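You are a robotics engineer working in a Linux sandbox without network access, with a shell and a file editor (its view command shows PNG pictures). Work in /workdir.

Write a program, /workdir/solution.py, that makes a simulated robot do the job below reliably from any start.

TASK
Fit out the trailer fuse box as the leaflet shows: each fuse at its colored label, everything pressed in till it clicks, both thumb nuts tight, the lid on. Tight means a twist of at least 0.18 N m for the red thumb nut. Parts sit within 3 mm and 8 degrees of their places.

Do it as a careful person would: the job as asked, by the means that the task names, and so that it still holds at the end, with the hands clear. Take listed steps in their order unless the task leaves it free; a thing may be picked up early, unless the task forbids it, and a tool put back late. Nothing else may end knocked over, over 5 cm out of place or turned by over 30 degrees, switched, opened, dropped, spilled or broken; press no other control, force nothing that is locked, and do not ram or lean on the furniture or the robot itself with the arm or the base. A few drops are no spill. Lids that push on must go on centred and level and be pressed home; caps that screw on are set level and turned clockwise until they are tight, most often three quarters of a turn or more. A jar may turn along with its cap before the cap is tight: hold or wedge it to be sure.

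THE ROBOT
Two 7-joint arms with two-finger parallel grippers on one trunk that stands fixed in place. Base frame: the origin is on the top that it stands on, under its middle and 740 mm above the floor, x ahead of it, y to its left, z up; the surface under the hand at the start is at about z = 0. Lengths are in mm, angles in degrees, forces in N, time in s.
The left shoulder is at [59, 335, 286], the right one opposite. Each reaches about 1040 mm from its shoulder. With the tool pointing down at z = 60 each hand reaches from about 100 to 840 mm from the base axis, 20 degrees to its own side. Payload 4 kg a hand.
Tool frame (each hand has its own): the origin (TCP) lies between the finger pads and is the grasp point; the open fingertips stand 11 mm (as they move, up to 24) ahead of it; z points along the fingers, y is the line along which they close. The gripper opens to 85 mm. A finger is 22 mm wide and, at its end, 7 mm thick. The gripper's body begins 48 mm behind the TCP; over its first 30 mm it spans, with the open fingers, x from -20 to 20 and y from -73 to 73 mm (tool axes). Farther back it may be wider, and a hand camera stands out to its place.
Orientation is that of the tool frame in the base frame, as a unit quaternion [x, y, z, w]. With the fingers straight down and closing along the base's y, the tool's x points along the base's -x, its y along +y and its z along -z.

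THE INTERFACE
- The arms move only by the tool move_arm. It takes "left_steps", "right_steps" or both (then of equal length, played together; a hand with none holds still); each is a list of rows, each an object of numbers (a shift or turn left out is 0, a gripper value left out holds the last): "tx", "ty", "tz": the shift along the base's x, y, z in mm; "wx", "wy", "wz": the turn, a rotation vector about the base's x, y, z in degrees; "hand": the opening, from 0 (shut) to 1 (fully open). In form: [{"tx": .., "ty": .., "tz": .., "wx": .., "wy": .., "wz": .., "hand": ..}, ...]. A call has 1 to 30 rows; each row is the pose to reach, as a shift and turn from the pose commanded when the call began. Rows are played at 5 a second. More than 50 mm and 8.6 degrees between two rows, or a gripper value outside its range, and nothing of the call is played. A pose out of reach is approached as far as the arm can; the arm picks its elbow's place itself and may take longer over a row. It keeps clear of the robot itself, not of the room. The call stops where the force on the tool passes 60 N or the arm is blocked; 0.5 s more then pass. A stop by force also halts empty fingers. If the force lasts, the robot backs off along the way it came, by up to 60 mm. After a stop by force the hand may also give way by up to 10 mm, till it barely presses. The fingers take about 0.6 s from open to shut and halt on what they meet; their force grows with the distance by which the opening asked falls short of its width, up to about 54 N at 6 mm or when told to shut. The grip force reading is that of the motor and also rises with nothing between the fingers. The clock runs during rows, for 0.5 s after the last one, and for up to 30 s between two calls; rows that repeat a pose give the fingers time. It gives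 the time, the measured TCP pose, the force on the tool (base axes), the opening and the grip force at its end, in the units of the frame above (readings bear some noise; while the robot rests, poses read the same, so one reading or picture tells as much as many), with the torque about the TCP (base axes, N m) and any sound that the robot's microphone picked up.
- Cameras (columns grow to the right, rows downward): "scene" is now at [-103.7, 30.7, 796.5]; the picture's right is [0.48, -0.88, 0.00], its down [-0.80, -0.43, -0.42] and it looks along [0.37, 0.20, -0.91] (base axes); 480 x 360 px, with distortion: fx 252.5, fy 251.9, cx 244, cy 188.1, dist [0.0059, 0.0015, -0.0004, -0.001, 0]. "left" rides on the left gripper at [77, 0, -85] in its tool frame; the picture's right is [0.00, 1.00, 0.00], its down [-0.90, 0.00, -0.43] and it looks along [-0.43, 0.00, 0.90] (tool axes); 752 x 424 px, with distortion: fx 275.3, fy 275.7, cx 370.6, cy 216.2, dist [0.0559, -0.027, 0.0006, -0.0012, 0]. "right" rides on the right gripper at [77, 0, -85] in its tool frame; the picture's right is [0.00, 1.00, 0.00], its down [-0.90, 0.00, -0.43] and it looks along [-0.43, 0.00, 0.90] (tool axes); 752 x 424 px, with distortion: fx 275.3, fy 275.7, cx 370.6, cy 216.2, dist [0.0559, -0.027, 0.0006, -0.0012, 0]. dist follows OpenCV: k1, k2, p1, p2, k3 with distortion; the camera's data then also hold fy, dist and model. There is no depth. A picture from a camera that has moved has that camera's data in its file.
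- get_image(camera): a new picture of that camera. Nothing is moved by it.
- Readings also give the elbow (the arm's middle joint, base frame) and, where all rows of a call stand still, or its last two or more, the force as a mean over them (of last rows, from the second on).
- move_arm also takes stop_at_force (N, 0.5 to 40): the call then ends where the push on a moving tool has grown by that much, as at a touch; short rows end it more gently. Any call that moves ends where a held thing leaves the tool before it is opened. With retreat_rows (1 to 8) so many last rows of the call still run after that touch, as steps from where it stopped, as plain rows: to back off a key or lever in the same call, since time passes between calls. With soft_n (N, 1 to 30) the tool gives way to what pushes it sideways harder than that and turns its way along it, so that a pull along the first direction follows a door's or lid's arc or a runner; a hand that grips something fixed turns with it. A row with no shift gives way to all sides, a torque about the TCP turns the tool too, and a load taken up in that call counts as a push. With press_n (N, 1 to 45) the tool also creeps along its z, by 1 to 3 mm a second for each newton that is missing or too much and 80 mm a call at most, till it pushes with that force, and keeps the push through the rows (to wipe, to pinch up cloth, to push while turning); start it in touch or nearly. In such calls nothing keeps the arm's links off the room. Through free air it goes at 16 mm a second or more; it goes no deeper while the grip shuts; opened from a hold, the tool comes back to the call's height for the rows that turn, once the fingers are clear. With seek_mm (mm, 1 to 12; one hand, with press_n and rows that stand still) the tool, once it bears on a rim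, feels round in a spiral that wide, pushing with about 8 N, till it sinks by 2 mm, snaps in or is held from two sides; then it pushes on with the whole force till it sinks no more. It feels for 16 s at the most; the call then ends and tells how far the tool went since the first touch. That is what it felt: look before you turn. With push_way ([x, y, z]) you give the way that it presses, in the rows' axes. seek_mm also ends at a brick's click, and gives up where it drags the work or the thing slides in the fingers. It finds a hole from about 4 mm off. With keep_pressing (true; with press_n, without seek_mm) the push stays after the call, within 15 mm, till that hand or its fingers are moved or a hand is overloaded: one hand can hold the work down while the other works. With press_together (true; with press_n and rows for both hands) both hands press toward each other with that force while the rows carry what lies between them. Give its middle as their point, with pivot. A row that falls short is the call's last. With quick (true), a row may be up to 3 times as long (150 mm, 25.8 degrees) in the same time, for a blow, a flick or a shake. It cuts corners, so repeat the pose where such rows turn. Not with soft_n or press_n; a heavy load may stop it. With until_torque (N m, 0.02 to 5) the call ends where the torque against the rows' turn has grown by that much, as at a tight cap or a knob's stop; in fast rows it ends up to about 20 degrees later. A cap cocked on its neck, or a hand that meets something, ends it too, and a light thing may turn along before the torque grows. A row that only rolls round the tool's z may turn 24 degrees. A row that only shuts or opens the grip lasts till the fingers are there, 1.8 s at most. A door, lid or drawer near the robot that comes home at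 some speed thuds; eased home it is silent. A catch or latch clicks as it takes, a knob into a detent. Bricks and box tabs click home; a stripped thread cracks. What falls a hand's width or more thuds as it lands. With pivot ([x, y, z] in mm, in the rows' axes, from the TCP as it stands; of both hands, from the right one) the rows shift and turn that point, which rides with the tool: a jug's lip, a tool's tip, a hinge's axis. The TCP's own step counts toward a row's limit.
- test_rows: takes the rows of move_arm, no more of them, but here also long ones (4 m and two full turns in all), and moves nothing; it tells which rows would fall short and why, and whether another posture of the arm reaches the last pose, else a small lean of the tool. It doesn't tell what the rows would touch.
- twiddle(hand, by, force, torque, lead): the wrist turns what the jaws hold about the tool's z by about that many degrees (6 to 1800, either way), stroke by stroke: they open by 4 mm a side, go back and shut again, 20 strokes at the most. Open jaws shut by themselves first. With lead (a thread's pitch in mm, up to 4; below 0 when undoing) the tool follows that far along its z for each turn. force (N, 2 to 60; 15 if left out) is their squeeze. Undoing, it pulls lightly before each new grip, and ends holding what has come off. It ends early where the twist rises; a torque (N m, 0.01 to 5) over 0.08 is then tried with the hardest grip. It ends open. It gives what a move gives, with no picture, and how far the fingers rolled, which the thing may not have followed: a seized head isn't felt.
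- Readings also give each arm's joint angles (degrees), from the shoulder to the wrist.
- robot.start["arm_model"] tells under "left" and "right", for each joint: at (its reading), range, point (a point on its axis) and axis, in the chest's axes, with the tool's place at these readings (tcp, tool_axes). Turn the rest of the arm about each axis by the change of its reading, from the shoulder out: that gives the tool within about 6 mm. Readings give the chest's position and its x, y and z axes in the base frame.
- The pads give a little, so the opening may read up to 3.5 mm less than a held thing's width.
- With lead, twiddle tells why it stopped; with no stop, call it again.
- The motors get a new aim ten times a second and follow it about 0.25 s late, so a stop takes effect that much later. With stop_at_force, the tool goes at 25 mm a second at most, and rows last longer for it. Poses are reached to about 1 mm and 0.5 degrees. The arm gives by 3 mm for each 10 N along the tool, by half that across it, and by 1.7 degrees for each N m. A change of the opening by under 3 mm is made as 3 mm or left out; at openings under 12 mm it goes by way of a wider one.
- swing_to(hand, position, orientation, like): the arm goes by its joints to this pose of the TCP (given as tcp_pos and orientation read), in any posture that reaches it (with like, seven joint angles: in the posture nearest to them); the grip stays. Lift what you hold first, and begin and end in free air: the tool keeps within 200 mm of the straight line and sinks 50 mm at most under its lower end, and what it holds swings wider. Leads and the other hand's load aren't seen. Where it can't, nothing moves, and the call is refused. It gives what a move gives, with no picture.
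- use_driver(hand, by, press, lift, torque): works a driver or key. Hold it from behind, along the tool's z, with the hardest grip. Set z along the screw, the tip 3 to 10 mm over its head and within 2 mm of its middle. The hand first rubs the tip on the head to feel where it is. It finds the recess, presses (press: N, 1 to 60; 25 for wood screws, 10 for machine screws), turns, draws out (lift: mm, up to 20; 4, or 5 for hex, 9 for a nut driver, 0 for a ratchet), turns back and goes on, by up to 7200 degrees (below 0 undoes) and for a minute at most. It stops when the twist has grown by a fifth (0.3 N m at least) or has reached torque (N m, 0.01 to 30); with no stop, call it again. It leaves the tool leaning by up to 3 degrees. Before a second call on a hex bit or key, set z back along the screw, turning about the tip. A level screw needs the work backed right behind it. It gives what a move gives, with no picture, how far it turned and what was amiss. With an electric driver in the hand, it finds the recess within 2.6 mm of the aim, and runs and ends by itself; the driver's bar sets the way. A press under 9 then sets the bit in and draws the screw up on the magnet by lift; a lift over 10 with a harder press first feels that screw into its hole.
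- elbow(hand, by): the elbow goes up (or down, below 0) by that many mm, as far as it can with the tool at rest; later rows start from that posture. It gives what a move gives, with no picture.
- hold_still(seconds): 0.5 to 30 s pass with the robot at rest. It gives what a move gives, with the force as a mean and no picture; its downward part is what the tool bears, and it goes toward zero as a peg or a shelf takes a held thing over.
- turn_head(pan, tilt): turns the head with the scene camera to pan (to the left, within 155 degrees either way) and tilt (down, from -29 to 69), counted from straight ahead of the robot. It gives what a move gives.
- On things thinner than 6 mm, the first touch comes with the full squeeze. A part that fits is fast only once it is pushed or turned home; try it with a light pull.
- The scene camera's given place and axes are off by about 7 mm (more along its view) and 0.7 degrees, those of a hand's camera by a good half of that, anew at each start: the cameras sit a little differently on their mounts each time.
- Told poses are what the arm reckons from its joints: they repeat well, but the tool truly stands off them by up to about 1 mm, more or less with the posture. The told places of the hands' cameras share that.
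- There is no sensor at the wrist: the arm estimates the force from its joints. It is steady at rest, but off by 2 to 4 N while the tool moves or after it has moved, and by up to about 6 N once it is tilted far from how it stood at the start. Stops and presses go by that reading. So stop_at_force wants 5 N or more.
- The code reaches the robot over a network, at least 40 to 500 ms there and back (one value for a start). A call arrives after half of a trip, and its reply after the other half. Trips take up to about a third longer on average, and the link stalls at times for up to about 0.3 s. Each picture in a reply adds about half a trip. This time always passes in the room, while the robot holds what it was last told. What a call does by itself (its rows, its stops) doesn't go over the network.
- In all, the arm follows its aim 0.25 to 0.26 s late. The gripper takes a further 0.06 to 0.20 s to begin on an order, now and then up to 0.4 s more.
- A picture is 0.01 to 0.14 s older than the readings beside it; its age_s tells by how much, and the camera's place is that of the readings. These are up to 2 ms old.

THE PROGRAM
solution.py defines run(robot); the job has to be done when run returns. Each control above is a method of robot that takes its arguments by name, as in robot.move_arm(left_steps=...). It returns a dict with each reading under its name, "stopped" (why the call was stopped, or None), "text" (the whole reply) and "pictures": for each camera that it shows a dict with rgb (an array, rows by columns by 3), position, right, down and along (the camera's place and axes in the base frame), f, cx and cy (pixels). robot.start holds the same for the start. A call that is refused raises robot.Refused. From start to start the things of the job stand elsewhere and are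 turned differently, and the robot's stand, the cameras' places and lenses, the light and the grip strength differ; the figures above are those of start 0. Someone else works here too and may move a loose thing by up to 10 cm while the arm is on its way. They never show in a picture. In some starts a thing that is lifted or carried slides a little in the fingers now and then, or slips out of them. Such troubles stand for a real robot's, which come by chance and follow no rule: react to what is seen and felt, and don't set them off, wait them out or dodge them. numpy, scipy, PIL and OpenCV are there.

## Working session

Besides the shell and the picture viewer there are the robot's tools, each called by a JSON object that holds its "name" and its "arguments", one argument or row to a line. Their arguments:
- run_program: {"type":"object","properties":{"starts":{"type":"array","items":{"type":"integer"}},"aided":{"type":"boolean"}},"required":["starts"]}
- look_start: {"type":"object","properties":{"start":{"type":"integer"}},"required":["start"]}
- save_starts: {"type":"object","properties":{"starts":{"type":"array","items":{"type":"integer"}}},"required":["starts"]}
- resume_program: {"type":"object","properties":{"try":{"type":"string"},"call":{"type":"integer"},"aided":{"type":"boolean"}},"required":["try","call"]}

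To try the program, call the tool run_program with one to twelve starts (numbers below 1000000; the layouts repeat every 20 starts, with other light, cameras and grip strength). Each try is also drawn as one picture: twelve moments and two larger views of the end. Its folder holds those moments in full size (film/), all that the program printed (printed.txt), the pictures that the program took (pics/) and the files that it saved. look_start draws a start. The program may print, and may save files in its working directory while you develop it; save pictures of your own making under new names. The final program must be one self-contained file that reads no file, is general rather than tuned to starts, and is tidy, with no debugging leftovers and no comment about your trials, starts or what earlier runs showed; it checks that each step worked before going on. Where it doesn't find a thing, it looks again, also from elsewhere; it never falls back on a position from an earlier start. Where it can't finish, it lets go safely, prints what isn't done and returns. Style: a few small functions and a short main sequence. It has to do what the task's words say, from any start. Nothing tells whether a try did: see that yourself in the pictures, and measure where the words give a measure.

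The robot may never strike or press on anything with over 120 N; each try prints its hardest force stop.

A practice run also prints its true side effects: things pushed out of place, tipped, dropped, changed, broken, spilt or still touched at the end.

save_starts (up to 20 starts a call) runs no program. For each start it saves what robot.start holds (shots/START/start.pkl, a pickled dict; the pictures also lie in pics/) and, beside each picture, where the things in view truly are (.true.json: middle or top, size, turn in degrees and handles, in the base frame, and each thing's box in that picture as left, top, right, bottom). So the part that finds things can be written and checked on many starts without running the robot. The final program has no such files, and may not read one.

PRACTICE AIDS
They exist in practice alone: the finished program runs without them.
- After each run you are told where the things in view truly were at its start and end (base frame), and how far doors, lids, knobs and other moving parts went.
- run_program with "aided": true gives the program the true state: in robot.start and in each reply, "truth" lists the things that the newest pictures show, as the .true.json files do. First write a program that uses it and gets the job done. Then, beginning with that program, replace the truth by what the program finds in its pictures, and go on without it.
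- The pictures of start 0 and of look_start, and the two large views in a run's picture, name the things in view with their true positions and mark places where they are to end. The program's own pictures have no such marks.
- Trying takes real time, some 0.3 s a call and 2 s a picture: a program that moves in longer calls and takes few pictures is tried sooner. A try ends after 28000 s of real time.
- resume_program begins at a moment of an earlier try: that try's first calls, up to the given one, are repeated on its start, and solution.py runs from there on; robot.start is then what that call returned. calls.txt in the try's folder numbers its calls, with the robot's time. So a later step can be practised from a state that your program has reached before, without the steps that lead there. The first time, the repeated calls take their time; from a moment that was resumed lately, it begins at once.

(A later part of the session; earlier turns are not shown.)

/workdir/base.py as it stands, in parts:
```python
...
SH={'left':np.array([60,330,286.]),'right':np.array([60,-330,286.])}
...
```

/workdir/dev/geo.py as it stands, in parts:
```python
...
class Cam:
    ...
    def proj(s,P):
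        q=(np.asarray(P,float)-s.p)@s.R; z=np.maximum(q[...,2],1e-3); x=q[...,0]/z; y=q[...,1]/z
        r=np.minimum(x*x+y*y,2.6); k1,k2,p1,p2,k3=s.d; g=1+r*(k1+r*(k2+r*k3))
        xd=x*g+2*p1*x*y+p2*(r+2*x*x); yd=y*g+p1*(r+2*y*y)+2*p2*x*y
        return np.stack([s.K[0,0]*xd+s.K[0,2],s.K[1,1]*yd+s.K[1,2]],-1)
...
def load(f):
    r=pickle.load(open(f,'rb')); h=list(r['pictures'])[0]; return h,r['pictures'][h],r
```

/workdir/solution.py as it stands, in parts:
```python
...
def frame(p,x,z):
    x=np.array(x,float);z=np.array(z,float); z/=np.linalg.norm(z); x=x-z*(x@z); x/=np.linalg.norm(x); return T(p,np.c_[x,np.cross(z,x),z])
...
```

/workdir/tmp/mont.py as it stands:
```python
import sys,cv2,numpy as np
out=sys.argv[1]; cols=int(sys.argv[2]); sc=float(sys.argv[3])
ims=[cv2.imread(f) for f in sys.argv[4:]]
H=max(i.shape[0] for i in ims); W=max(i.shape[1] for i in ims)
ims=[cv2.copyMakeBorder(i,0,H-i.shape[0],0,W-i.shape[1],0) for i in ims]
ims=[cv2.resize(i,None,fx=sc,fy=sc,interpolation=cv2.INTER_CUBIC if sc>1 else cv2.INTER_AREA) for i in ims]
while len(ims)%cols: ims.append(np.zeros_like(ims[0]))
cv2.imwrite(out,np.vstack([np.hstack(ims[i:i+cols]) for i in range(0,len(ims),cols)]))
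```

View /workdir/tmp/m.png

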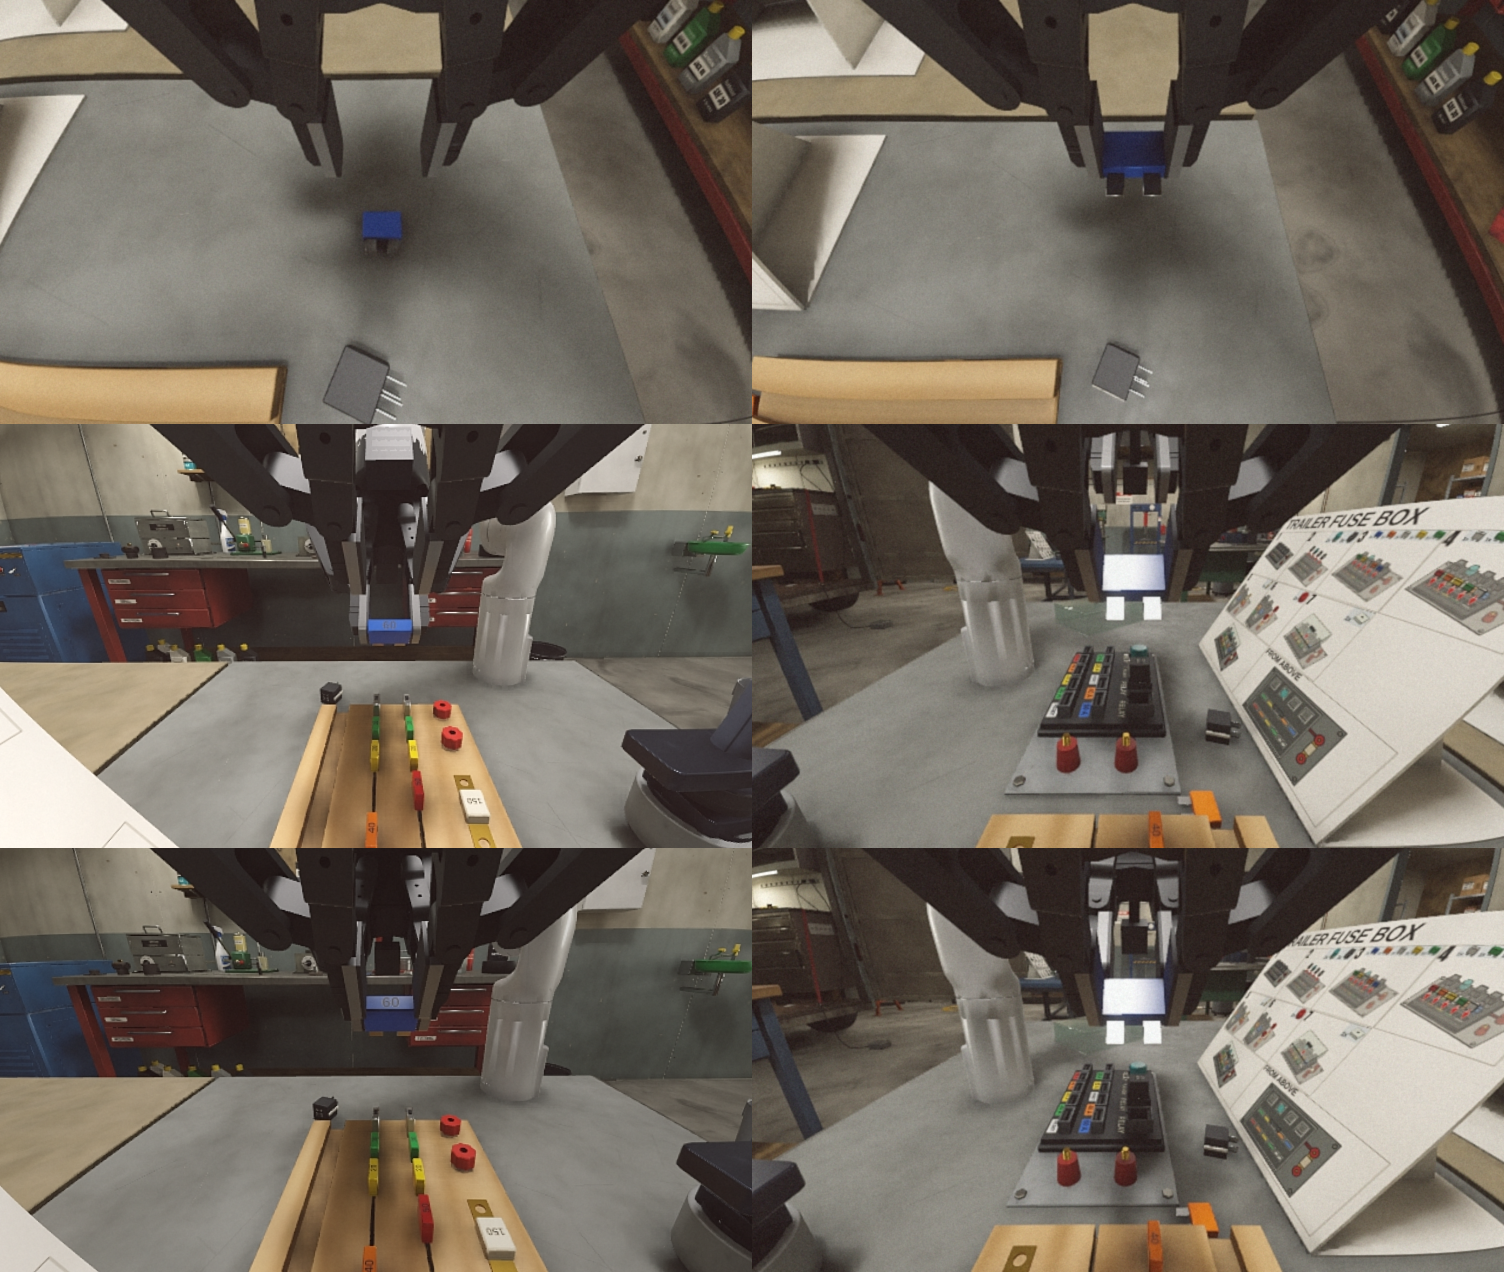

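```bash
cd /workdir
cd runs/009_start0; python ../../tmp/mont.py ../../tmp/m.png 2 1 side1.png side2.png r2.png r4.png f1.png f4.png; cd /workdir; python - <<E
import json,glob,pickle,numpy as np
names=set()
for s in range(20):
    th={}
    for f in glob.glob(f'shots/{s}/pics/*.true.json'):
        for t in json.load(open(f))['things']: th[(t['name'],tuple(t['centre']))]=t; names.add(t['name'])
    st=pickle.load(open(f'shots/{s}/start.pkl','rb'))
    o=[f"{t['name'][:6]}{t['centre'][:2]}y{t['yaw']:.0f}" for t in th.values() if not any(k in t['name'] for k in('fuse','relay','flasher','breaker','nut')) or 'box' in t['name'] or 'main' in t['name']]
    print(s,st['left_tcp_pos'],st['right_tcp_pos'],o)
print(names)
E
```

```text
0 [434.2, 151.1, 346.3] [470.3, -272.6, 310.3] ['main f[207.0, -10.0]y0']
1 [419.5, 188.3, 273.8] [428.7, -166.6, 283.5] ['main f[207.0, -10.0]y0']
2 [492.4, 229.5, 295.6] [424.3, -177.7, 310.6] ['main f[307.0, -10.0]y0']
3 [417.4, 192.6, 355.3] [438.5, -140.9, 325.2] ['main f[307.0, -10.0]y0']
4 [401.7, 222.1, 340.4] [443.6, -121.1, 329.9] ['main f[206.0, -21.0]y-2']
5 [451.9, 83.8, 259.0] [473.8, -267.4, 346.9] ['main f[307.0, -60.0]y0']
6 [421.7, 182.8, 336.3] [431.7, -158.2, 265.9] ['main f[307.0, -10.0]y0']
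7 [502.3, 206.4, 298.9] [423.1, -179.3, 348.7] ['main f[307.0, -10.0]y0']
8 [459.4, -2.8, 361.0] [407.2, -500.0, 277.5] ['main f[212.0, -395.0]y17']
9 [458.1, -39.7, 360.6] [472.9, -536.4, 317.2] ['main f[307.0, -410.0]y0']
10 [441.7, 127.0, 321.0] [453.2, -300.2, 280.1] ['main f[316.0, -89.0]y0']
11 [431.5, 158.7, 260.9] [417.6, -193.1, 320.8] ['main f[307.0, -10.0]y0']
12 [452.7, -80.6, 282.5] [413.7, -468.7, 298.5] ['main f[278.0, -372.0]y12']
13 [451.1, -87.8, 282.0] [469.0, -518.5, 309.9] ['main f[240.0, -443.0]y-9', 'fuse b[380.0, 230.0]y157']
14 [433.0, 153.3, 330.0] [428.3, -168.0, 295.3] ['main f[307.0, -10.0]y0']
15 [458.8, 290.5, 264.9] [444.9, -117.0, 255.7] ['main f[260.0, -20.0]y-3']
16 [432.7, 155.3, 256.1] [476.8, -260.1, 287.0] ['main f[307.0, -10.0]y0']
17 [443.4, 121.8, 311.3] [487.6, -240.5, 302.7] ['main f[317.0, -21.0]y1']
18 [433.2, 153.1, 352.7] [436.4, -143.2, 343.0] ['main f[207.0, -10.0]y0']
19 [537.7, 77.3, 360.4] [427.2, -336.0, 267.2] ['main f[139.0, -12.0]y-45']
{'orange blade fuse', 'green blade fuse', 'red thumb nut', 'fuse box lid', 'plug-in relay', 'red blade fuse', 'blue blade fuse', 'circuit breaker', 'turn signal flasher', 'yellow blade fuse', 'main fuse'}
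```

View /workdir/tmp/m.png

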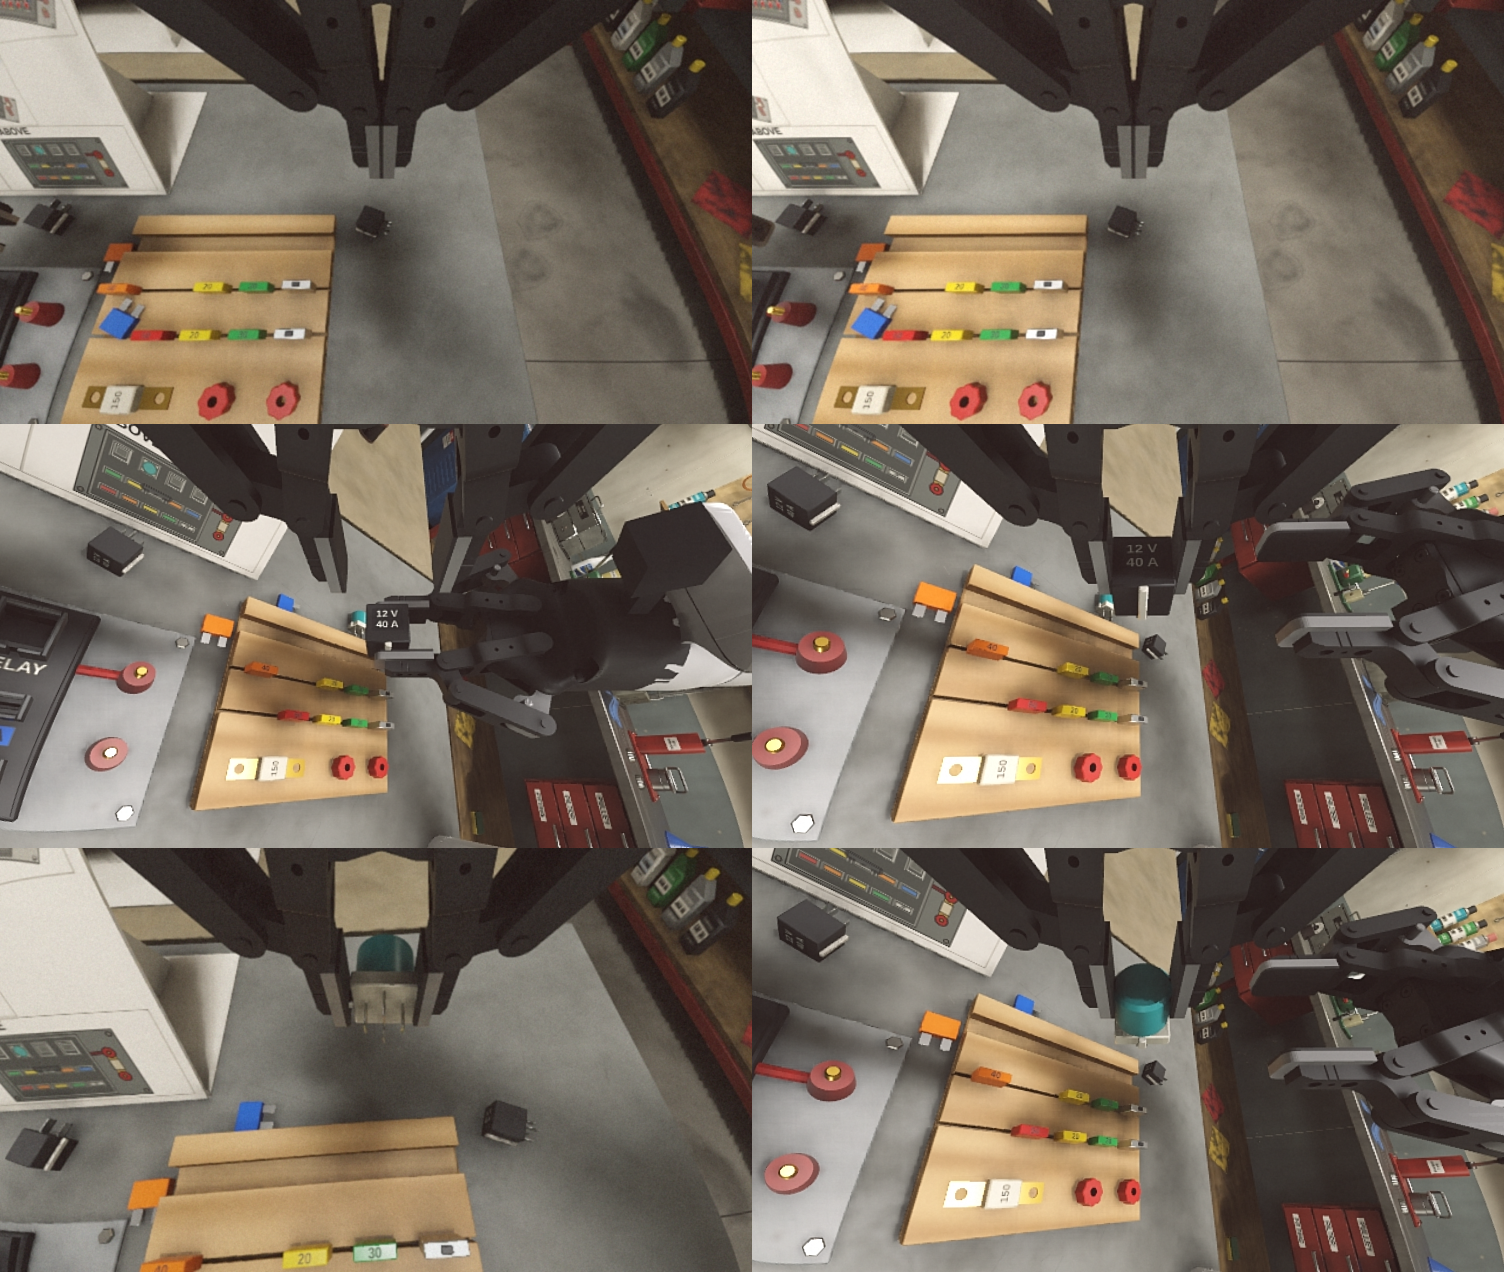

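```bash
cd /workdir; python tmp/mont.py tmp/m.png 4 0.95 $(for s in 0 2 5 8 9 10 12 13 15 17 18 19; do echo shots/$s/pics/000_scene.png; done)
```

```text
(no output)
```

View /workdir/tmp/m.png

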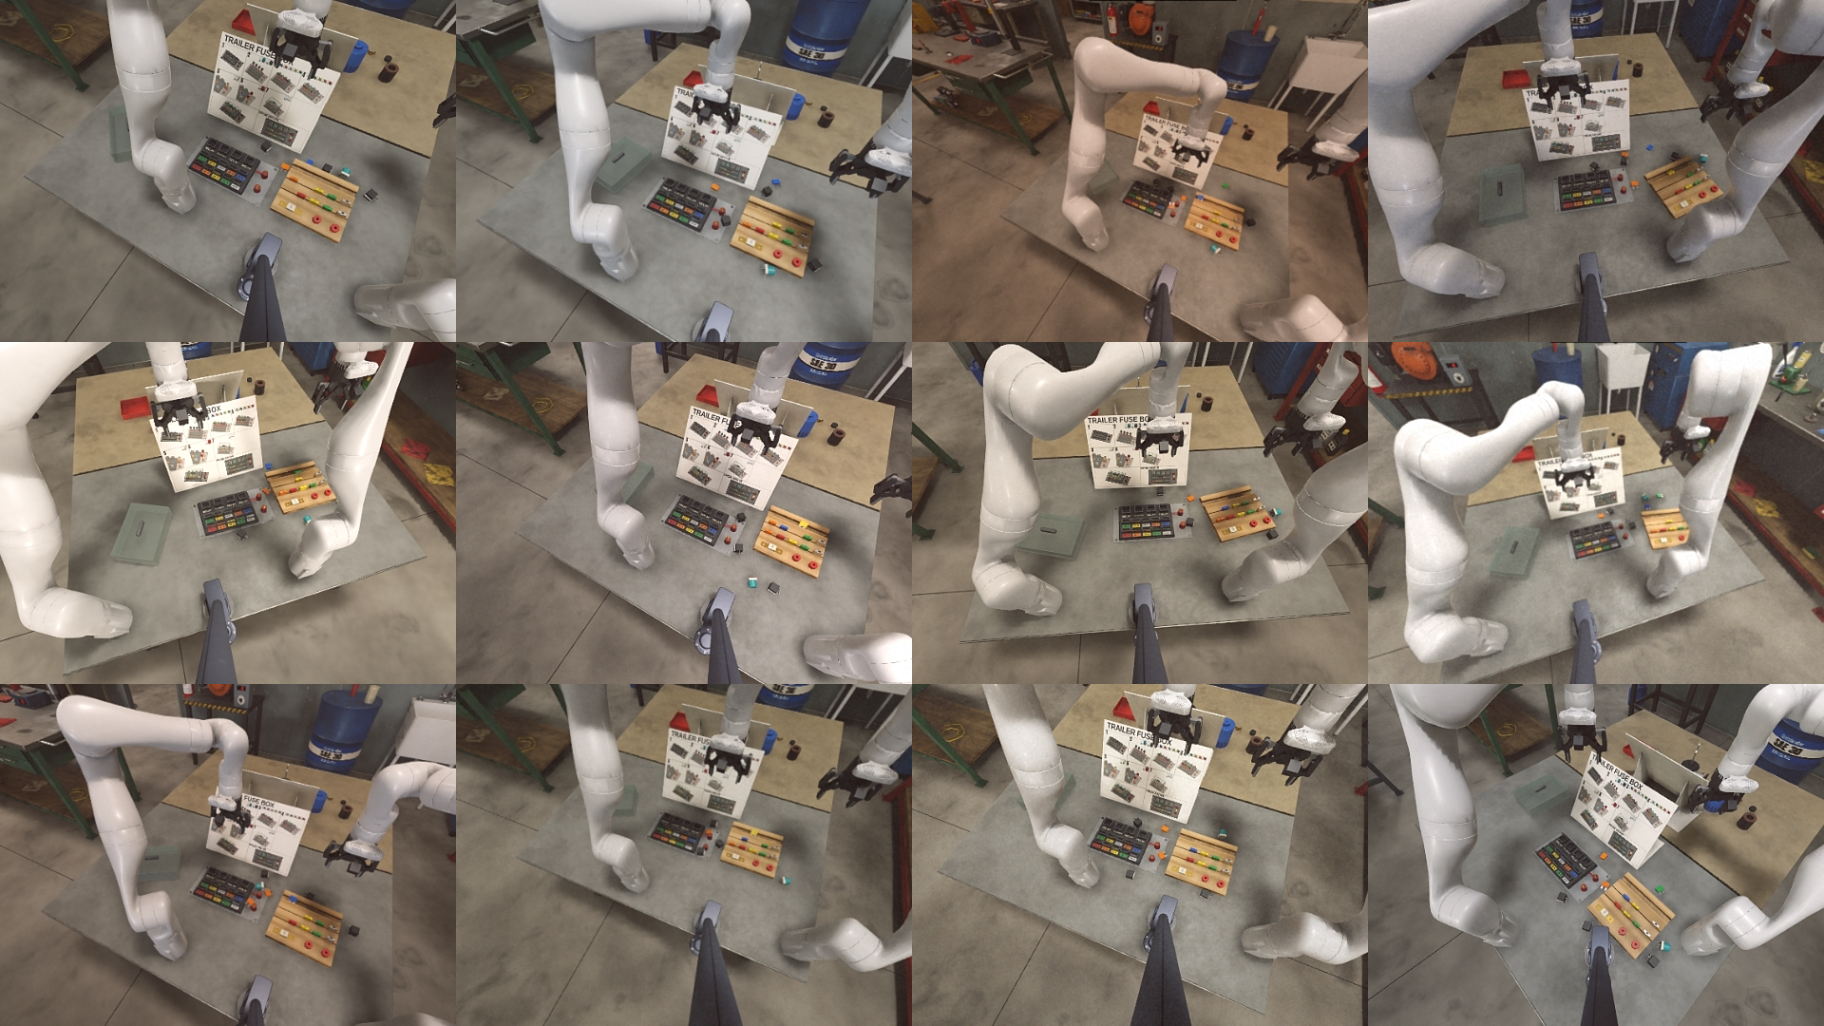

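```bash
cd /workdir/dev; cat > fing.py <<'E'
from geo import *
cal=pickle.load(open('cal2.pkl','rb'))
ims=[]
for n in ('side1','b0','r2'):
    h,p,r=load('../runs/009_start0/%s.pkl'%n); c=Cam(p,cal[h]); R=Rot.from_quat(r[h+'_orientation']).as_matrix(); t=np.array(r[h+'_tcp_pos'])
    k=6; ys=(np.arange(100*k)+.5)/k-50; zs=(np.arange(90*k)+.5)/k-60
    Z,Y=np.meshgrid(zs,ys,indexing='ij'); P=np.stack([np.full_like(Z,11),Y,Z],-1)@R.T+t
    uv=c.proj(P).astype(np.float32); im=cv2.remap(c.rgb,uv[...,0],uv[...,1],cv2.INTER_CUBIC)[:,:,::-1]
    im=np.ascontiguousarray((255*(im/255.)**.6).astype(np.uint8))
    for y in range(-50,51,10): cv2.line(im,((y+50)*k,0),((y+50)*k,90*k),(0,200,255) if y else (0,0,255),1)
    for z in range(-60,31,10): cv2.line(im,(0,(z+60)*k),(100*k,(z+60)*k),(0,200,255) if z else (0,0,255),1)
    print(n,r[h+'_gripper_width']); ims.append(im)
cv2.imwrite('../tmp/m.png',np.hstack(ims))
E
python fing.py; cd ..; python - <<'E'
import pickle,numpy as np
exec(open('base.py').read())
L=pickle.load(open('runs/009_start0/log.pk','rb'))
for tag,h,cmd,r in L[::3]:
    p=np.array(r[h+'_tcp_pos']);R=Rot.from_quat(r[h+'_orientation']).as_matrix(); w=p-310*R[:,2]-SH[h]; u=w/np.linalg.norm(w); side=np.cross([0,0,1],u); side/=np.linalg.norm(side); up=np.cross(u,side); e=np.array(r[h+'_elbow'])-SH[h]
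    print(tag,h,p,'swivel %.0f'%np.degrees(np.arctan2(e@side,e@up)),r[h+'_joint angles'])
E
```

```text
side1 0.0
b0 37.4
r2 41.7
at right [415.5 -69.5  29.3] swivel -42 [3.8, 54.4, -52.6, 106.1, 56.9, 50.4, 94.7]
press left [297.  244.5  79.4] swivel -41 [72.7, 38.7, 77.8, 141.4, -58.0, 46.2, -130.2]
press left [297.1 244.3  75.9] swivel -41 [71.8, 39.0, 76.8, 141.6, -59.0, 46.0, -129.2]
in left [291.9  36.1 243.7] swivel -21 [86.6, 16.6, 84.3, 136.2, -71.3, 68.0, -137.3]
press left [297.7 296.4  76.6] swivel -30 [56.0, 30.7, 66.4, 143.6, -53.8, 35.4, -125.1]
press left [297.4 296.2  75.1] swivel -30 [55.3, 30.8, 65.7, 143.7, -54.3, 35.3, -124.5]
over left [244.1 190.7  90.6] swivel 2 [34.6, 15.5, -2.5, 142.3, 1.5, 22.1, 141.7]
press left [244.2 190.   63.7] swivel 2 [35.1, 21.4, -2.1, 144.3, 2.7, 14.3, 140.5]
free right [ 479.5 -250.2   30.1] swivel -22 [-9.6, 44.1, -30.1, 109.0, 35.7, 36.6, 136.9]
table right [ 480.8 -250.2   23.9] swivel -22 [-9.1, 44.8, -29.4, 109.2, 36.4, 35.6, 136.3]
free right [ 300.1 -450.    29.5] swivel -1 [-26.1, 30.4, 0.9, 139.4, -2.1, 10.3, -150.9]
table right [ 300.  -450.    20.1] swivel -1 [-26.2, 32.4, 0.8, 139.7, -2.4, 7.9, -150.6]
free right [203.5 -80.2 103. ] swivel 48 [115.6, 42.9, 84.7, 133.5, -54.1, 56.6, -175.4]
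table right [203.9 -80.5  93.3] swivel 46 [113.7, 42.5, 81.3, 134.3, -55.5, 54.0, -174.7]
free left [329.6 460.1  29.5] swivel 1 [-26.4, 31.8, -0.7, 133.7, 1.8, 14.7, 144.1]
table left [330.2 459.8  24. ] swivel 2 [-26.4, 32.9, -0.7, 133.9, 2.0, 13.3, 143.8]
```

View /workdir/tmp/m.png

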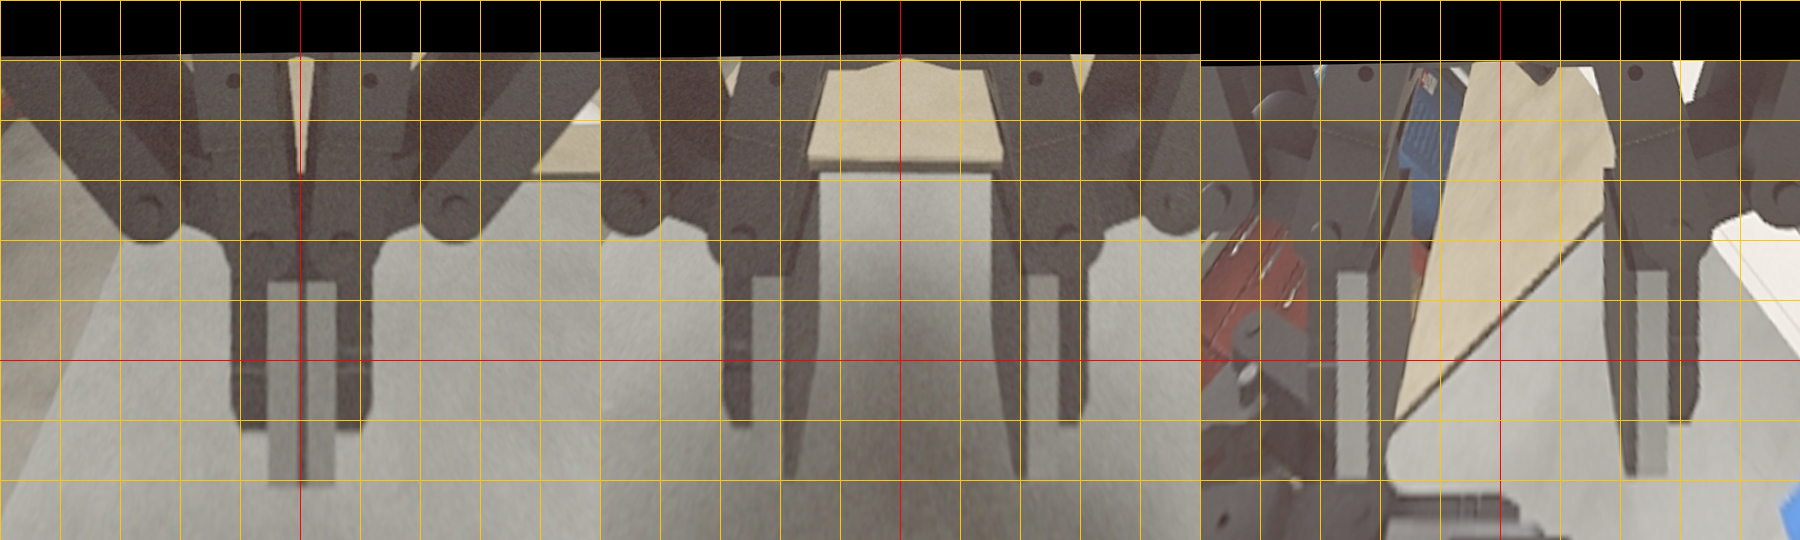

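```bash
mkdir -p /workdir/src; cd /workdir
cat > src/a_geom.py <<'E'
"""Fits out the trailer fuse box: relays, blade fuses, main fuse, thumb nuts and lid.

Lengths are in mm and angles in degrees; poses are 4 x 4 matrices in the base frame.
"""
from dataclasses import dataclass
from functools import lru_cache
from itertools import product

import cv2
import numpy as np
from numpy.linalg import inv, norm
from scipy.optimize import least_squares
from scipy.spatial.transform import Rotation


class Trouble(Exception):
    """A step did not work out."""


# ---------------------------------------------------------------- geometry

def shift(x=0., y=0., z=0.):
    pose = np.eye(4)
    pose[:3, 3] = x, y, z
    return pose


def turn(x=0., y=0., z=0.):
    pose = np.eye(4)
    pose[:3, :3] = cv2.Rodrigues(np.radians([x, y, z], dtype=float))[0]
    return pose


def apply(pose, points):
    """Carries points by one pose or by a stack of poses."""
    return points @ np.swapaxes(pose[..., :3, :3], -1, -2) + pose[..., None, :3, 3].reshape(pose.shape[:-2] + (1,) * (pose.ndim > 2) + (3,))


def difference(start, end):
    """The shift and the rotation vector, in base axes, that lead from one pose to another."""
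    return end[:3, 3] - start[:3, 3], Rotation.from_matrix(end[:3, :3] @ start[:3, :3].T).as_rotvec(degrees=True)


def displaced(pose, move, rotation=(0, 0, 0)):
    """The pose shifted, and turned about its own origin, along the base axes."""
    return shift(*pose[:3, 3] + move) @ turn(*rotation) @ shift(*-pose[:3, 3]) @ pose


DOWN = turn(y=180)
E
cat > src/c_arm.py <<'E'


# ---------------------------------------------------------------- arms

SHOULDER = {"left": np.array([60., 330, 286]), "right": np.array([60., -330, 286])}
UPPER_ARM, FOREARM, HAND_LENGTH = 421, 314, 310
FULL_OPENING = 85


def posture(side, pose):
    """Heading, lean, elbow bend and three wrist angles that reach a tool pose with the elbow up, or None."""
    wrist = pose[:3, 3] - HAND_LENGTH * pose[:3, 2] - SHOULDER[side]
    span = norm(wrist)
    if not 250 < span < 722:
        return None
    heading = np.degrees(np.arctan2(wrist[1], wrist[0]))
    bend = np.degrees(np.arccos((span ** 2 - UPPER_ARM ** 2 - FOREARM ** 2) / (2 * UPPER_ARM * FOREARM)))
    lean = np.degrees(np.arccos(wrist[2] / span) - np.arccos((UPPER_ARM ** 2 + span ** 2 - FOREARM ** 2) / (2 * UPPER_ARM * span)))
    m = (turn(z=heading) @ turn(y=lean + bend)).T @ pose @ turn(z=180)
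    swivel, pitch, roll = np.degrees([np.arctan2(m[1, 2], m[0, 2]), np.arccos(np.clip(m[2, 2], -1, 1)), np.arctan2(m[2, 1], -m[2, 0])])
    return np.array([heading, lean, bend, swivel, pitch, roll])


def tool_pose(side, angles):
    heading, lean, bend, swivel, pitch, roll = angles
    return (shift(*SHOULDER[side]) @ turn(z=heading) @ turn(y=lean) @ shift(z=UPPER_ARM) @ turn(y=bend) @ shift(z=FOREARM)
            @ turn(z=swivel) @ turn(y=pitch) @ turn(z=roll + 180) @ shift(z=HAND_LENGTH))


class Arm:
    """One arm; it keeps track of the pose and the opening last asked for."""

    def __init__(self, robot, side):
        self.robot, self.side, self.reply = robot, side, robot.start
        self.pose, self.opening = self.measured(), FULL_OPENING

    def reading(self, name):
        return np.array(self.reply[f"{self.side}_{name}"], float)

    def measured(self):
        pose = shift(*self.reading("tcp_pos"))
        pose[:3, :3] = Rotation.from_quat(self.reading("orientation")).as_matrix()
        return pose

    def move(self, *waypoints, opening=None, step=48, rest=0, **options):
        """Moves through the waypoints on straight lines; returns why it was stopped, or None."""
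        poses, last = [], self.pose
        for goal in waypoints or [last]:
            move, rotation = difference(last, goal)
            only_rolls = norm(move) < .01 and norm(np.cross(rotation, last[:3, 2])) < .01
            count = int(max(norm(move) / step, norm(rotation) / (22 if only_rolls else 8.4))) + 1
            poses += [displaced(last, move * i / count, rotation * i / count) for i in range(1, count + 1)]
            last = goal
        poses += [last] * rest
        grip = {}
        if opening is not None:
            self.opening, grip = opening, {"hand": opening / FULL_OPENING}
        for first in range(0, len(poses), 30):
            rows = [dict(zip(("tx", "ty", "tz", "wx", "wy", "wz"), np.r_[difference(self.pose, p)].tolist()), **grip) for p in poses[first:first + 30]]
            self.reply = self.robot.move_arm(**{f"{self.side}_steps": rows}, **options)
            if self.reply["stopped"]:
                self.pose = self.measured()
                return self.reply["stopped"]
            self.pose = poses[first:first + 30][-1]
E
cat > exp1.py <<'E'


def run(robot):
    import sys,pickle,time; sys.stdout=open('log.txt','w',buffering=1); np.set_printoptions(precision=1,suppress=True,linewidth=170)
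    t0=time.time(); arms={s:Arm(robot,s) for s in SHOULDER}; data=[]
    def travel(a,goal):
        qa,qb=posture(a.side,a.pose),posture(a.side,goal); n=int(abs(qa-qb).max()/7)+1
        if norm(goal[:3,3]-a.pose[:3,3])<1:
            path=[a.pose@turn(z=(qb-qa)[5]*t) for t in(.5,1)]
        else: path=[tool_pose(a.side,qa+(qb-qa)*(i+1)/n) for i in range(n)]
        st=a.move(*path,rest=1)
        p=a.measured(); w=p[:3,3]-310*p[:3,2]-SHOULDER[a.side]; u=w/norm(w); sd=np.cross([0,0,1],u); sd/=norm(sd); up=np.cross(u,sd); e=a.reading('elbow')-SHOULDER[a.side]
        print(a.side,a.reply['clock'],st,np.r_[difference(goal,p)],'swivel %.0f'%np.degrees(np.arctan2(e@sd,e@up)),qb,a.reading('joint angles'))
    for s,g in(('left',1),('right',-1)):
        a=arms[s]; a.move(displaced(a.pose,[0,0,380-a.pose[2,3]]))
        for y,yaw in((150,90),(150,-90),(450,-90),(450,90)):
            travel(a,shift(330,g*y,380)@turn(z=g*yaw)@DOWN)
            r=robot.get_image(camera=s); data.append((s,r['pictures'][s],r.get('truth'),a.measured()))
        travel(a,shift(270,g*600,330)@turn(z=g*120)@DOWN)
    pickle.dump(data,open('survey.pk','wb')); print('wall',time.time()-t0)
E
cat src/a_geom.py src/c_arm.py exp1.py > solution.py
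```

```text
(no output)
```

{"name": "run_program", "arguments": {
  "starts": [0,1,2,3],
  "aided": true
}}

```text
start 0: the program ran to its end; ended at 39 s after 20 calls; force stops 0; side effects: none; picture: runs/010_start0/film.png
truly, at the start (base frame, mm): main fuse middle [207.0, -10.0, 29.0], turned 0.0 degrees; green blade fuse middle [260.0, -116.0, 27.0], turned -90.0 degrees; yellow blade fuse middle [305.0, -70.0, 27.0], turned -90.0 degrees; circuit breaker middle [305.0, -162.0, 32.0], turned -90.0 degrees; orange blade fuse middle [347.0, 69.0, 5.0], turned 92.0 degrees; blue blade fuse middle [410.0, -9.0, 5.0], turned 178.0 degrees; red blade fuse middle [260.0, -24.0, 27.0], turned -90.0 degrees; orange blade fuse middle [305.0, 22.0, 27.0], turned -90.0 degrees; yellow blade fuse middle [260.0, -70.0, 27.0], turned -90.0 degrees; green blade fuse middle [305.0, -116.0, 27.0], turned -90.0 degrees; circuit breaker middle [260.0, -162.0, 32.0], turned -90.0 degrees; plug-in relay middle [385.0, -240.0, 14.0], turned -127.0 degrees; turn signal flasher middle [423.0, -130.0, 14.0], turned -4.0 degrees; plug-in relay middle [417.0, -69.0, 14.0], turned -15.0 degrees; plug-in relay middle [398.0, 166.0, 14.0], turned -31.0 degrees; red thumb nut middle [207.0, -100.0, 32.0], turned -90.0 degrees
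truly, at the end (base frame, mm): main fuse middle [207.0, -10.0, 29.0], turned 0.0 degrees; green blade fuse middle [260.0, -116.0, 27.0], turned -90.0 degrees; yellow blade fuse middle [305.0, -70.0, 27.0], turned -90.0 degrees; circuit breaker middle [305.0, -162.0, 32.0], turned -90.0 degrees; orange blade fuse middle [347.0, 69.0, 5.0], turned 92.0 degrees; blue blade fuse middle [410.0, -9.0, 5.0], turned 178.0 degrees; red blade fuse middle [260.0, -24.0, 27.0], turned -90.0 degrees; orange blade fuse middle [305.0, 22.0, 27.0], turned -90.0 degrees; yellow blade fuse middle [260.0, -70.0, 27.0], turned -90.0 degrees; green blade fuse middle [305.0, -116.0, 27.0], turned -90.0 degrees; circuit breaker middle [260.0, -162.0, 32.0], turned -90.0 degrees; plug-in relay middle [385.0, -240.0, 14.0], turned -127.0 degrees; turn signal flasher middle [423.0, -130.0, 14.0], turned -4.0 degrees; plug-in relay middle [417.0, -69.0, 14.0], turned -15.0 degrees; plug-in relay middle [398.0, 166.0, 14.0], turned -31.0 degrees; red thumb nut middle [207.0, -100.0, 32.0], turned -90.0 degrees

start 1: the program ran to its end; ended at 38 s after 20 calls; force stops 0; side effects: none; picture: runs/010_start1/film.png
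truly, at the start (base frame, mm): main fuse middle [207.0, -10.0, 29.0], turned 0.0 degrees; green blade fuse middle [260.0, -116.0, 27.0], turned -90.0 degrees; yellow blade fuse middle [305.0, -70.0, 27.0], turned -90.0 degrees; circuit breaker middle [305.0, -162.0, 32.0], turned -90.0 degrees; orange blade fuse middle [252.0, 117.0, 9.0], turned 0.0 degrees; blue blade fuse middle [305.0, -24.0, 27.0], turned -90.0 degrees; red blade fuse middle [260.0, -24.0, 27.0], turned -90.0 degrees; orange blade fuse middle [392.0, 140.0, 5.0], turned 152.0 degrees; yellow blade fuse middle [260.0, -70.0, 27.0], turned -90.0 degrees; green blade fuse middle [305.0, -116.0, 27.0], turned -90.0 degrees; circuit breaker middle [260.0, -162.0, 32.0], turned -90.0 degrees; plug-in relay middle [320.0, -240.0, 14.0], turned 127.0 degrees; turn signal flasher middle [151.0, -185.0, 14.0], turned -76.0 degrees; plug-in relay middle [129.0, 74.0, 14.0], turned -33.0 degrees; plug-in relay middle [302.0, 87.0, 18.0], turned 87.0 degrees; red thumb nut middle [207.0, -100.0, 32.0], turned -90.0 degrees
truly, at the end (base frame, mm): main fuse middle [207.0, -10.0, 29.0], turned 0.0 degrees; green blade fuse middle [260.0, -116.0, 27.0], turned -90.0 degrees; yellow blade fuse middle [305.0, -70.0, 27.0], turned -90.0 degrees; circuit breaker middle [305.0, -162.0, 32.0], turned -90.0 degrees; orange blade fuse middle [252.0, 117.0, 9.0], turned 0.0 degrees; blue blade fuse middle [305.0, -24.0, 27.0], turned -90.0 degrees; red blade fuse middle [260.0, -24.0, 27.0], turned -90.0 degrees; orange blade fuse middle [392.0, 140.0, 5.0], turned 152.0 degrees; yellow blade fuse middle [260.0, -70.0, 27.0], turned -90.0 degrees; green blade fuse middle [305.0, -116.0, 27.0], turned -90.0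 degrees; circuit breaker middle [260.0, -162.0, 32.0], turned -90.0 degrees; plug-in relay middle [320.0, -240.0, 14.0], turned 127.0 degrees; turn signal flasher middle [151.0, -185.0, 14.0], turned -76.0 degrees; plug-in relay middle [129.0, 74.0, 14.0], turned -33.0 degrees; plug-in relay middle [302.0, 87.0, 18.0], turned 87.0 degrees; red thumb nut middle [207.0, -100.0, 32.0], turned -90.0 degrees

start 2: the program ran to its end; ended at 36 s after 20 calls; force stops 0; side effects: none; picture: runs/010_start2/film.png
truly, at the start (base frame, mm): main fuse middle [307.0, -10.0, 29.0], turned 0.0 degrees; green blade fuse middle [360.0, -116.0, 27.0], turned -90.0 degrees; yellow blade fuse middle [405.0, -70.0, 27.0], turned -90.0 degrees; circuit breaker middle [405.0, -162.0, 32.0], turned -90.0 degrees; orange blade fuse middle [360.0, 22.0, 27.0], turned -90.0 degrees; blue blade fuse middle [614.0, -24.0, 5.0], turned 122.0 degrees; red blade fuse middle [360.0, -24.0, 27.0], turned -90.0 degrees; orange blade fuse middle [485.0, 188.0, 5.0], turned -98.0 degrees; yellow blade fuse middle [360.0, -70.0, 27.0], turned -90.0 degrees; green blade fuse middle [405.0, -116.0, 27.0], turned -90.0 degrees; circuit breaker middle [360.0, -162.0, 32.0], turned -90.0 degrees; plug-in relay middle [543.0, 3.0, 14.0], turned 127.0 degrees; turn signal flasher middle [251.0, -86.0, 14.0], turned -69.0 degrees; plug-in relay middle [356.0, 97.0, 18.0], turned 88.0 degrees; plug-in relay middle [340.0, -222.0, 14.0], turned -52.0 degrees; red thumb nut middle [307.0, -100.0, 32.0], turned -90.0 degrees
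truly, at the end (base frame, mm): main fuse middle [307.0, -10.0, 29.0], turned 0.0 degrees; green blade fuse middle [360.0, -116.0, 27.0], turned -90.0 degrees; yellow blade fuse middle [405.0, -70.0, 27.0], turned -90.0 degrees; circuit breaker middle [405.0, -162.0, 32.0], turned -90.0 degrees; orange blade fuse middle [360.0, 22.0, 27.0], turned -90.0 degrees; blue blade fuse middle [614.0, -24.0, 5.0], turned 122.0 degrees; red blade fuse middle [360.0, -24.0, 27.0], turned -90.0 degrees; orange blade fuse middle [485.0, 188.0, 5.0], turned -98.0 degrees; yellow blade fuse middle [360.0, -70.0, 27.0], turned -90.0 degrees; green blade fuse middle [405.0, -116.0, 27.0], turned -90.0 degrees; circuit breaker middle [360.0, -162.0, 32.0], turned -90.0 degrees; plug-in relay middle [543.0, 3.0, 14.0], turned 127.0 degrees; turn signal flasher middle [251.0, -86.0, 14.0], turned -69.0 degrees; plug-in relay middle [356.0, 97.0, 18.0], turned 88.0 degrees; plug-in relay middle [340.0, -222.0, 14.0], turned -52.0 degrees; red thumb nut middle [307.0, -100.0, 32.0], turned -90.0 degrees

start 3: the program ran to its end; ended at 34 s after 20 calls; force stops 0; side effects: none; picture: runs/010_start3/film.png
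truly, at the start (base frame, mm): main fuse middle [307.0, -10.0, 29.0], turned 0.0 degrees; green blade fuse middle [360.0, -116.0, 27.0], turned -90.0 degrees; yellow blade fuse middle [405.0, -70.0, 27.0], turned -90.0 degrees; circuit breaker middle [405.0, -162.0, 32.0], turned -90.0 degrees; orange blade fuse middle [389.0, 77.0, 7.0], turned 43.0 degrees; blue blade fuse middle [462.0, -45.0, 20.0], turned 90.0 degrees; red blade fuse middle [360.0, -24.0, 27.0], turned -90.0 degrees; orange blade fuse middle [487.0, 141.0, 5.0], turned 67.0 degrees; yellow blade fuse middle [360.0, -70.0, 27.0], turned -90.0 degrees; green blade fuse middle [640.0, -43.0, 5.0], turned 15.0 degrees; circuit breaker middle [360.0, -162.0, 32.0], turned -90.0 degrees; plug-in relay middle [254.0, -66.0, 14.0], turned 66.0 degrees; turn signal flasher middle [214.0, 47.0, 14.0], turned 115.0 degrees; plug-in relay middle [397.0, -243.0, 14.0], turned -29.0 degrees; plug-in relay middle [303.0, 89.0, 18.0], turned -93.0 degrees; red thumb nut middle [307.0, -100.0, 32.0], turned -90.0 degrees
truly, at the end (base frame, mm): main fuse middle [307.0, -10.0, 29.0], turned 0.0 degrees; green blade fuse middle [360.0, -116.0, 27.0], turned -90.0 degrees; yellow blade fuse middle [405.0, -70.0, 27.0], turned -90.0 degrees; circuit breaker middle [405.0, -162.0, 32.0], turned -90.0 degrees; orange blade fuse middle [389.0, 77.0, 7.0], turned 43.0 degrees; blue blade fuse middle [462.0, -45.0, 20.0], turned 90.0 degrees; red blade fuse middle [360.0, -24.0, 27.0], turned -90.0 degrees; orange blade fuse middle [487.0, 141.0, 5.0], turned 67.0 degrees; yellow blade fuse middle [360.0, -70.0, 27.0], turned -90.0 degrees; green blade fuse middle [640.0, -43.0, 5.0], turned 15.0 degrees;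 circuit breaker middle [360.0, -162.0, 32.0], turned -90.0 degrees; plug-in relay middle [254.0, -66.0, 14.0], turned 66.0 degrees; turn signal flasher middle [214.0, 47.0, 14.0], turned 115.0 degrees; plug-in relay middle [397.0, -243.0, 14.0], turned -29.0 degrees; plug-in relay middle [303.0, 89.0, 18.0], turned -93.0 degrees; red thumb nut middle [307.0, -100.0, 32.0], turned -90.0 degrees
```

```bash
cd /workdir; ls runs; cat runs/*_start2/log.txt; tail -qn1 runs/01*/log.txt
```

```text
002_start1
003_start0
004_start0
005_start0
006_start0
007_start0
008_start0
009_start0
010_start0
010_start1
010_start2
010_start3
left 5.1 None [ 0.6 -0.1 -0.2  0.2  0.2 -0.2] swivel 4 [-33.7   1.5  91.6   0.   86.9  56.3] [ -7.3   3.7 -43.5  90.4   2.6  87.1  53.8]
left 9.4 None [ 0.2  0.3 -0.2  0.  -0.2 -0. ] swivel 2 [ -33.7    1.5   91.6   -0.    86.9 -123.7] [  10.8    2.2  -23.6   91.1    1.    86.8 -124.5]
left 12.4 None [-0.1  0.   0.4 -0.1 -0.1 -0.2] swivel 2 [ 24.   -2.5  95.5  -0.   87.  -66. ] [-17.8  -2.8   6.1  95.7   0.2  87.  -66. ]
left 16.1 None [-0.2 -0.1  0.1 -0.2 -0.2 -0.3] swivel 52 [ 24.   -2.5  95.5   0.   87.  114. ] [ 80.4 -31.9  63.6  97.1  28.4  97.2  73.5]
left 18.2 None [-0.3 -0.3  0.1  0.1 -0.1  0.2] swivel 58 [ 52.1   4.8  97.3   0.   78.  112.1] [ 64.4 -38.8  73.1  99.   37.   93.2  66.6]
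right 23.1 None [-0.3  0.  -0.4  0.  -0.2  0.2] swivel -3 [ 33.7   1.5  91.6  -0.   86.9 -56.3] [ -1.7   2.8 -37.1  90.9   1.8  86.7  54.8]
right 27.5 None [-0.2 -0.1 -0.5 -0.  -0.2  0. ] swivel -2 [ 33.7   1.5  91.6   0.   86.9 123.7] [  17.     1.9  -17.1   91.3    0.6   86.8 -124.1]
right 30.5 None [-0.4  0.2  0.4 -0.  -0.2  0.2] swivel -2 [-24.   -2.5  95.5   0.   87.   66. ] [-11.6  -3.1  11.9  95.9   0.6  86.9 -66.5]
right 34.2 None [-0.1  0.2 -0.1  0.2 -0.2  0.1] swivel -50 [ -24.    -2.5   95.5   -0.    87.  -114. ] [ 79.3 -30.8  64.1  97.1  27.6  96.5  74.7]
right 36.4 None [ 0.1 -0.5  0.2  0.  -0.  -0.3] swivel -57 [ -52.1    4.8   97.3   -0.    78.  -112.1] [ 64.1 -37.8  74.2  98.8  36.1  92.6  67.7]
wall 26.60271430015564
wall 27.621636152267456
wall 26.31916856765747
wall 26.60271430015564
wall 25.182799577713013
```

```bash
cd /workdir
python - <<'E'
import pickle,cv2,numpy as np
d=pickle.load(open('runs/010_start3/survey.pk','rb'))
ims=[x[1]['rgb'][::-1,::-1,::-1] for x in d]
cv2.imwrite('tmp/m.png',np.vstack([np.hstack(ims[i:i+2]) for i in range(0,8,2)]))
E
```

```text
(no output)
```

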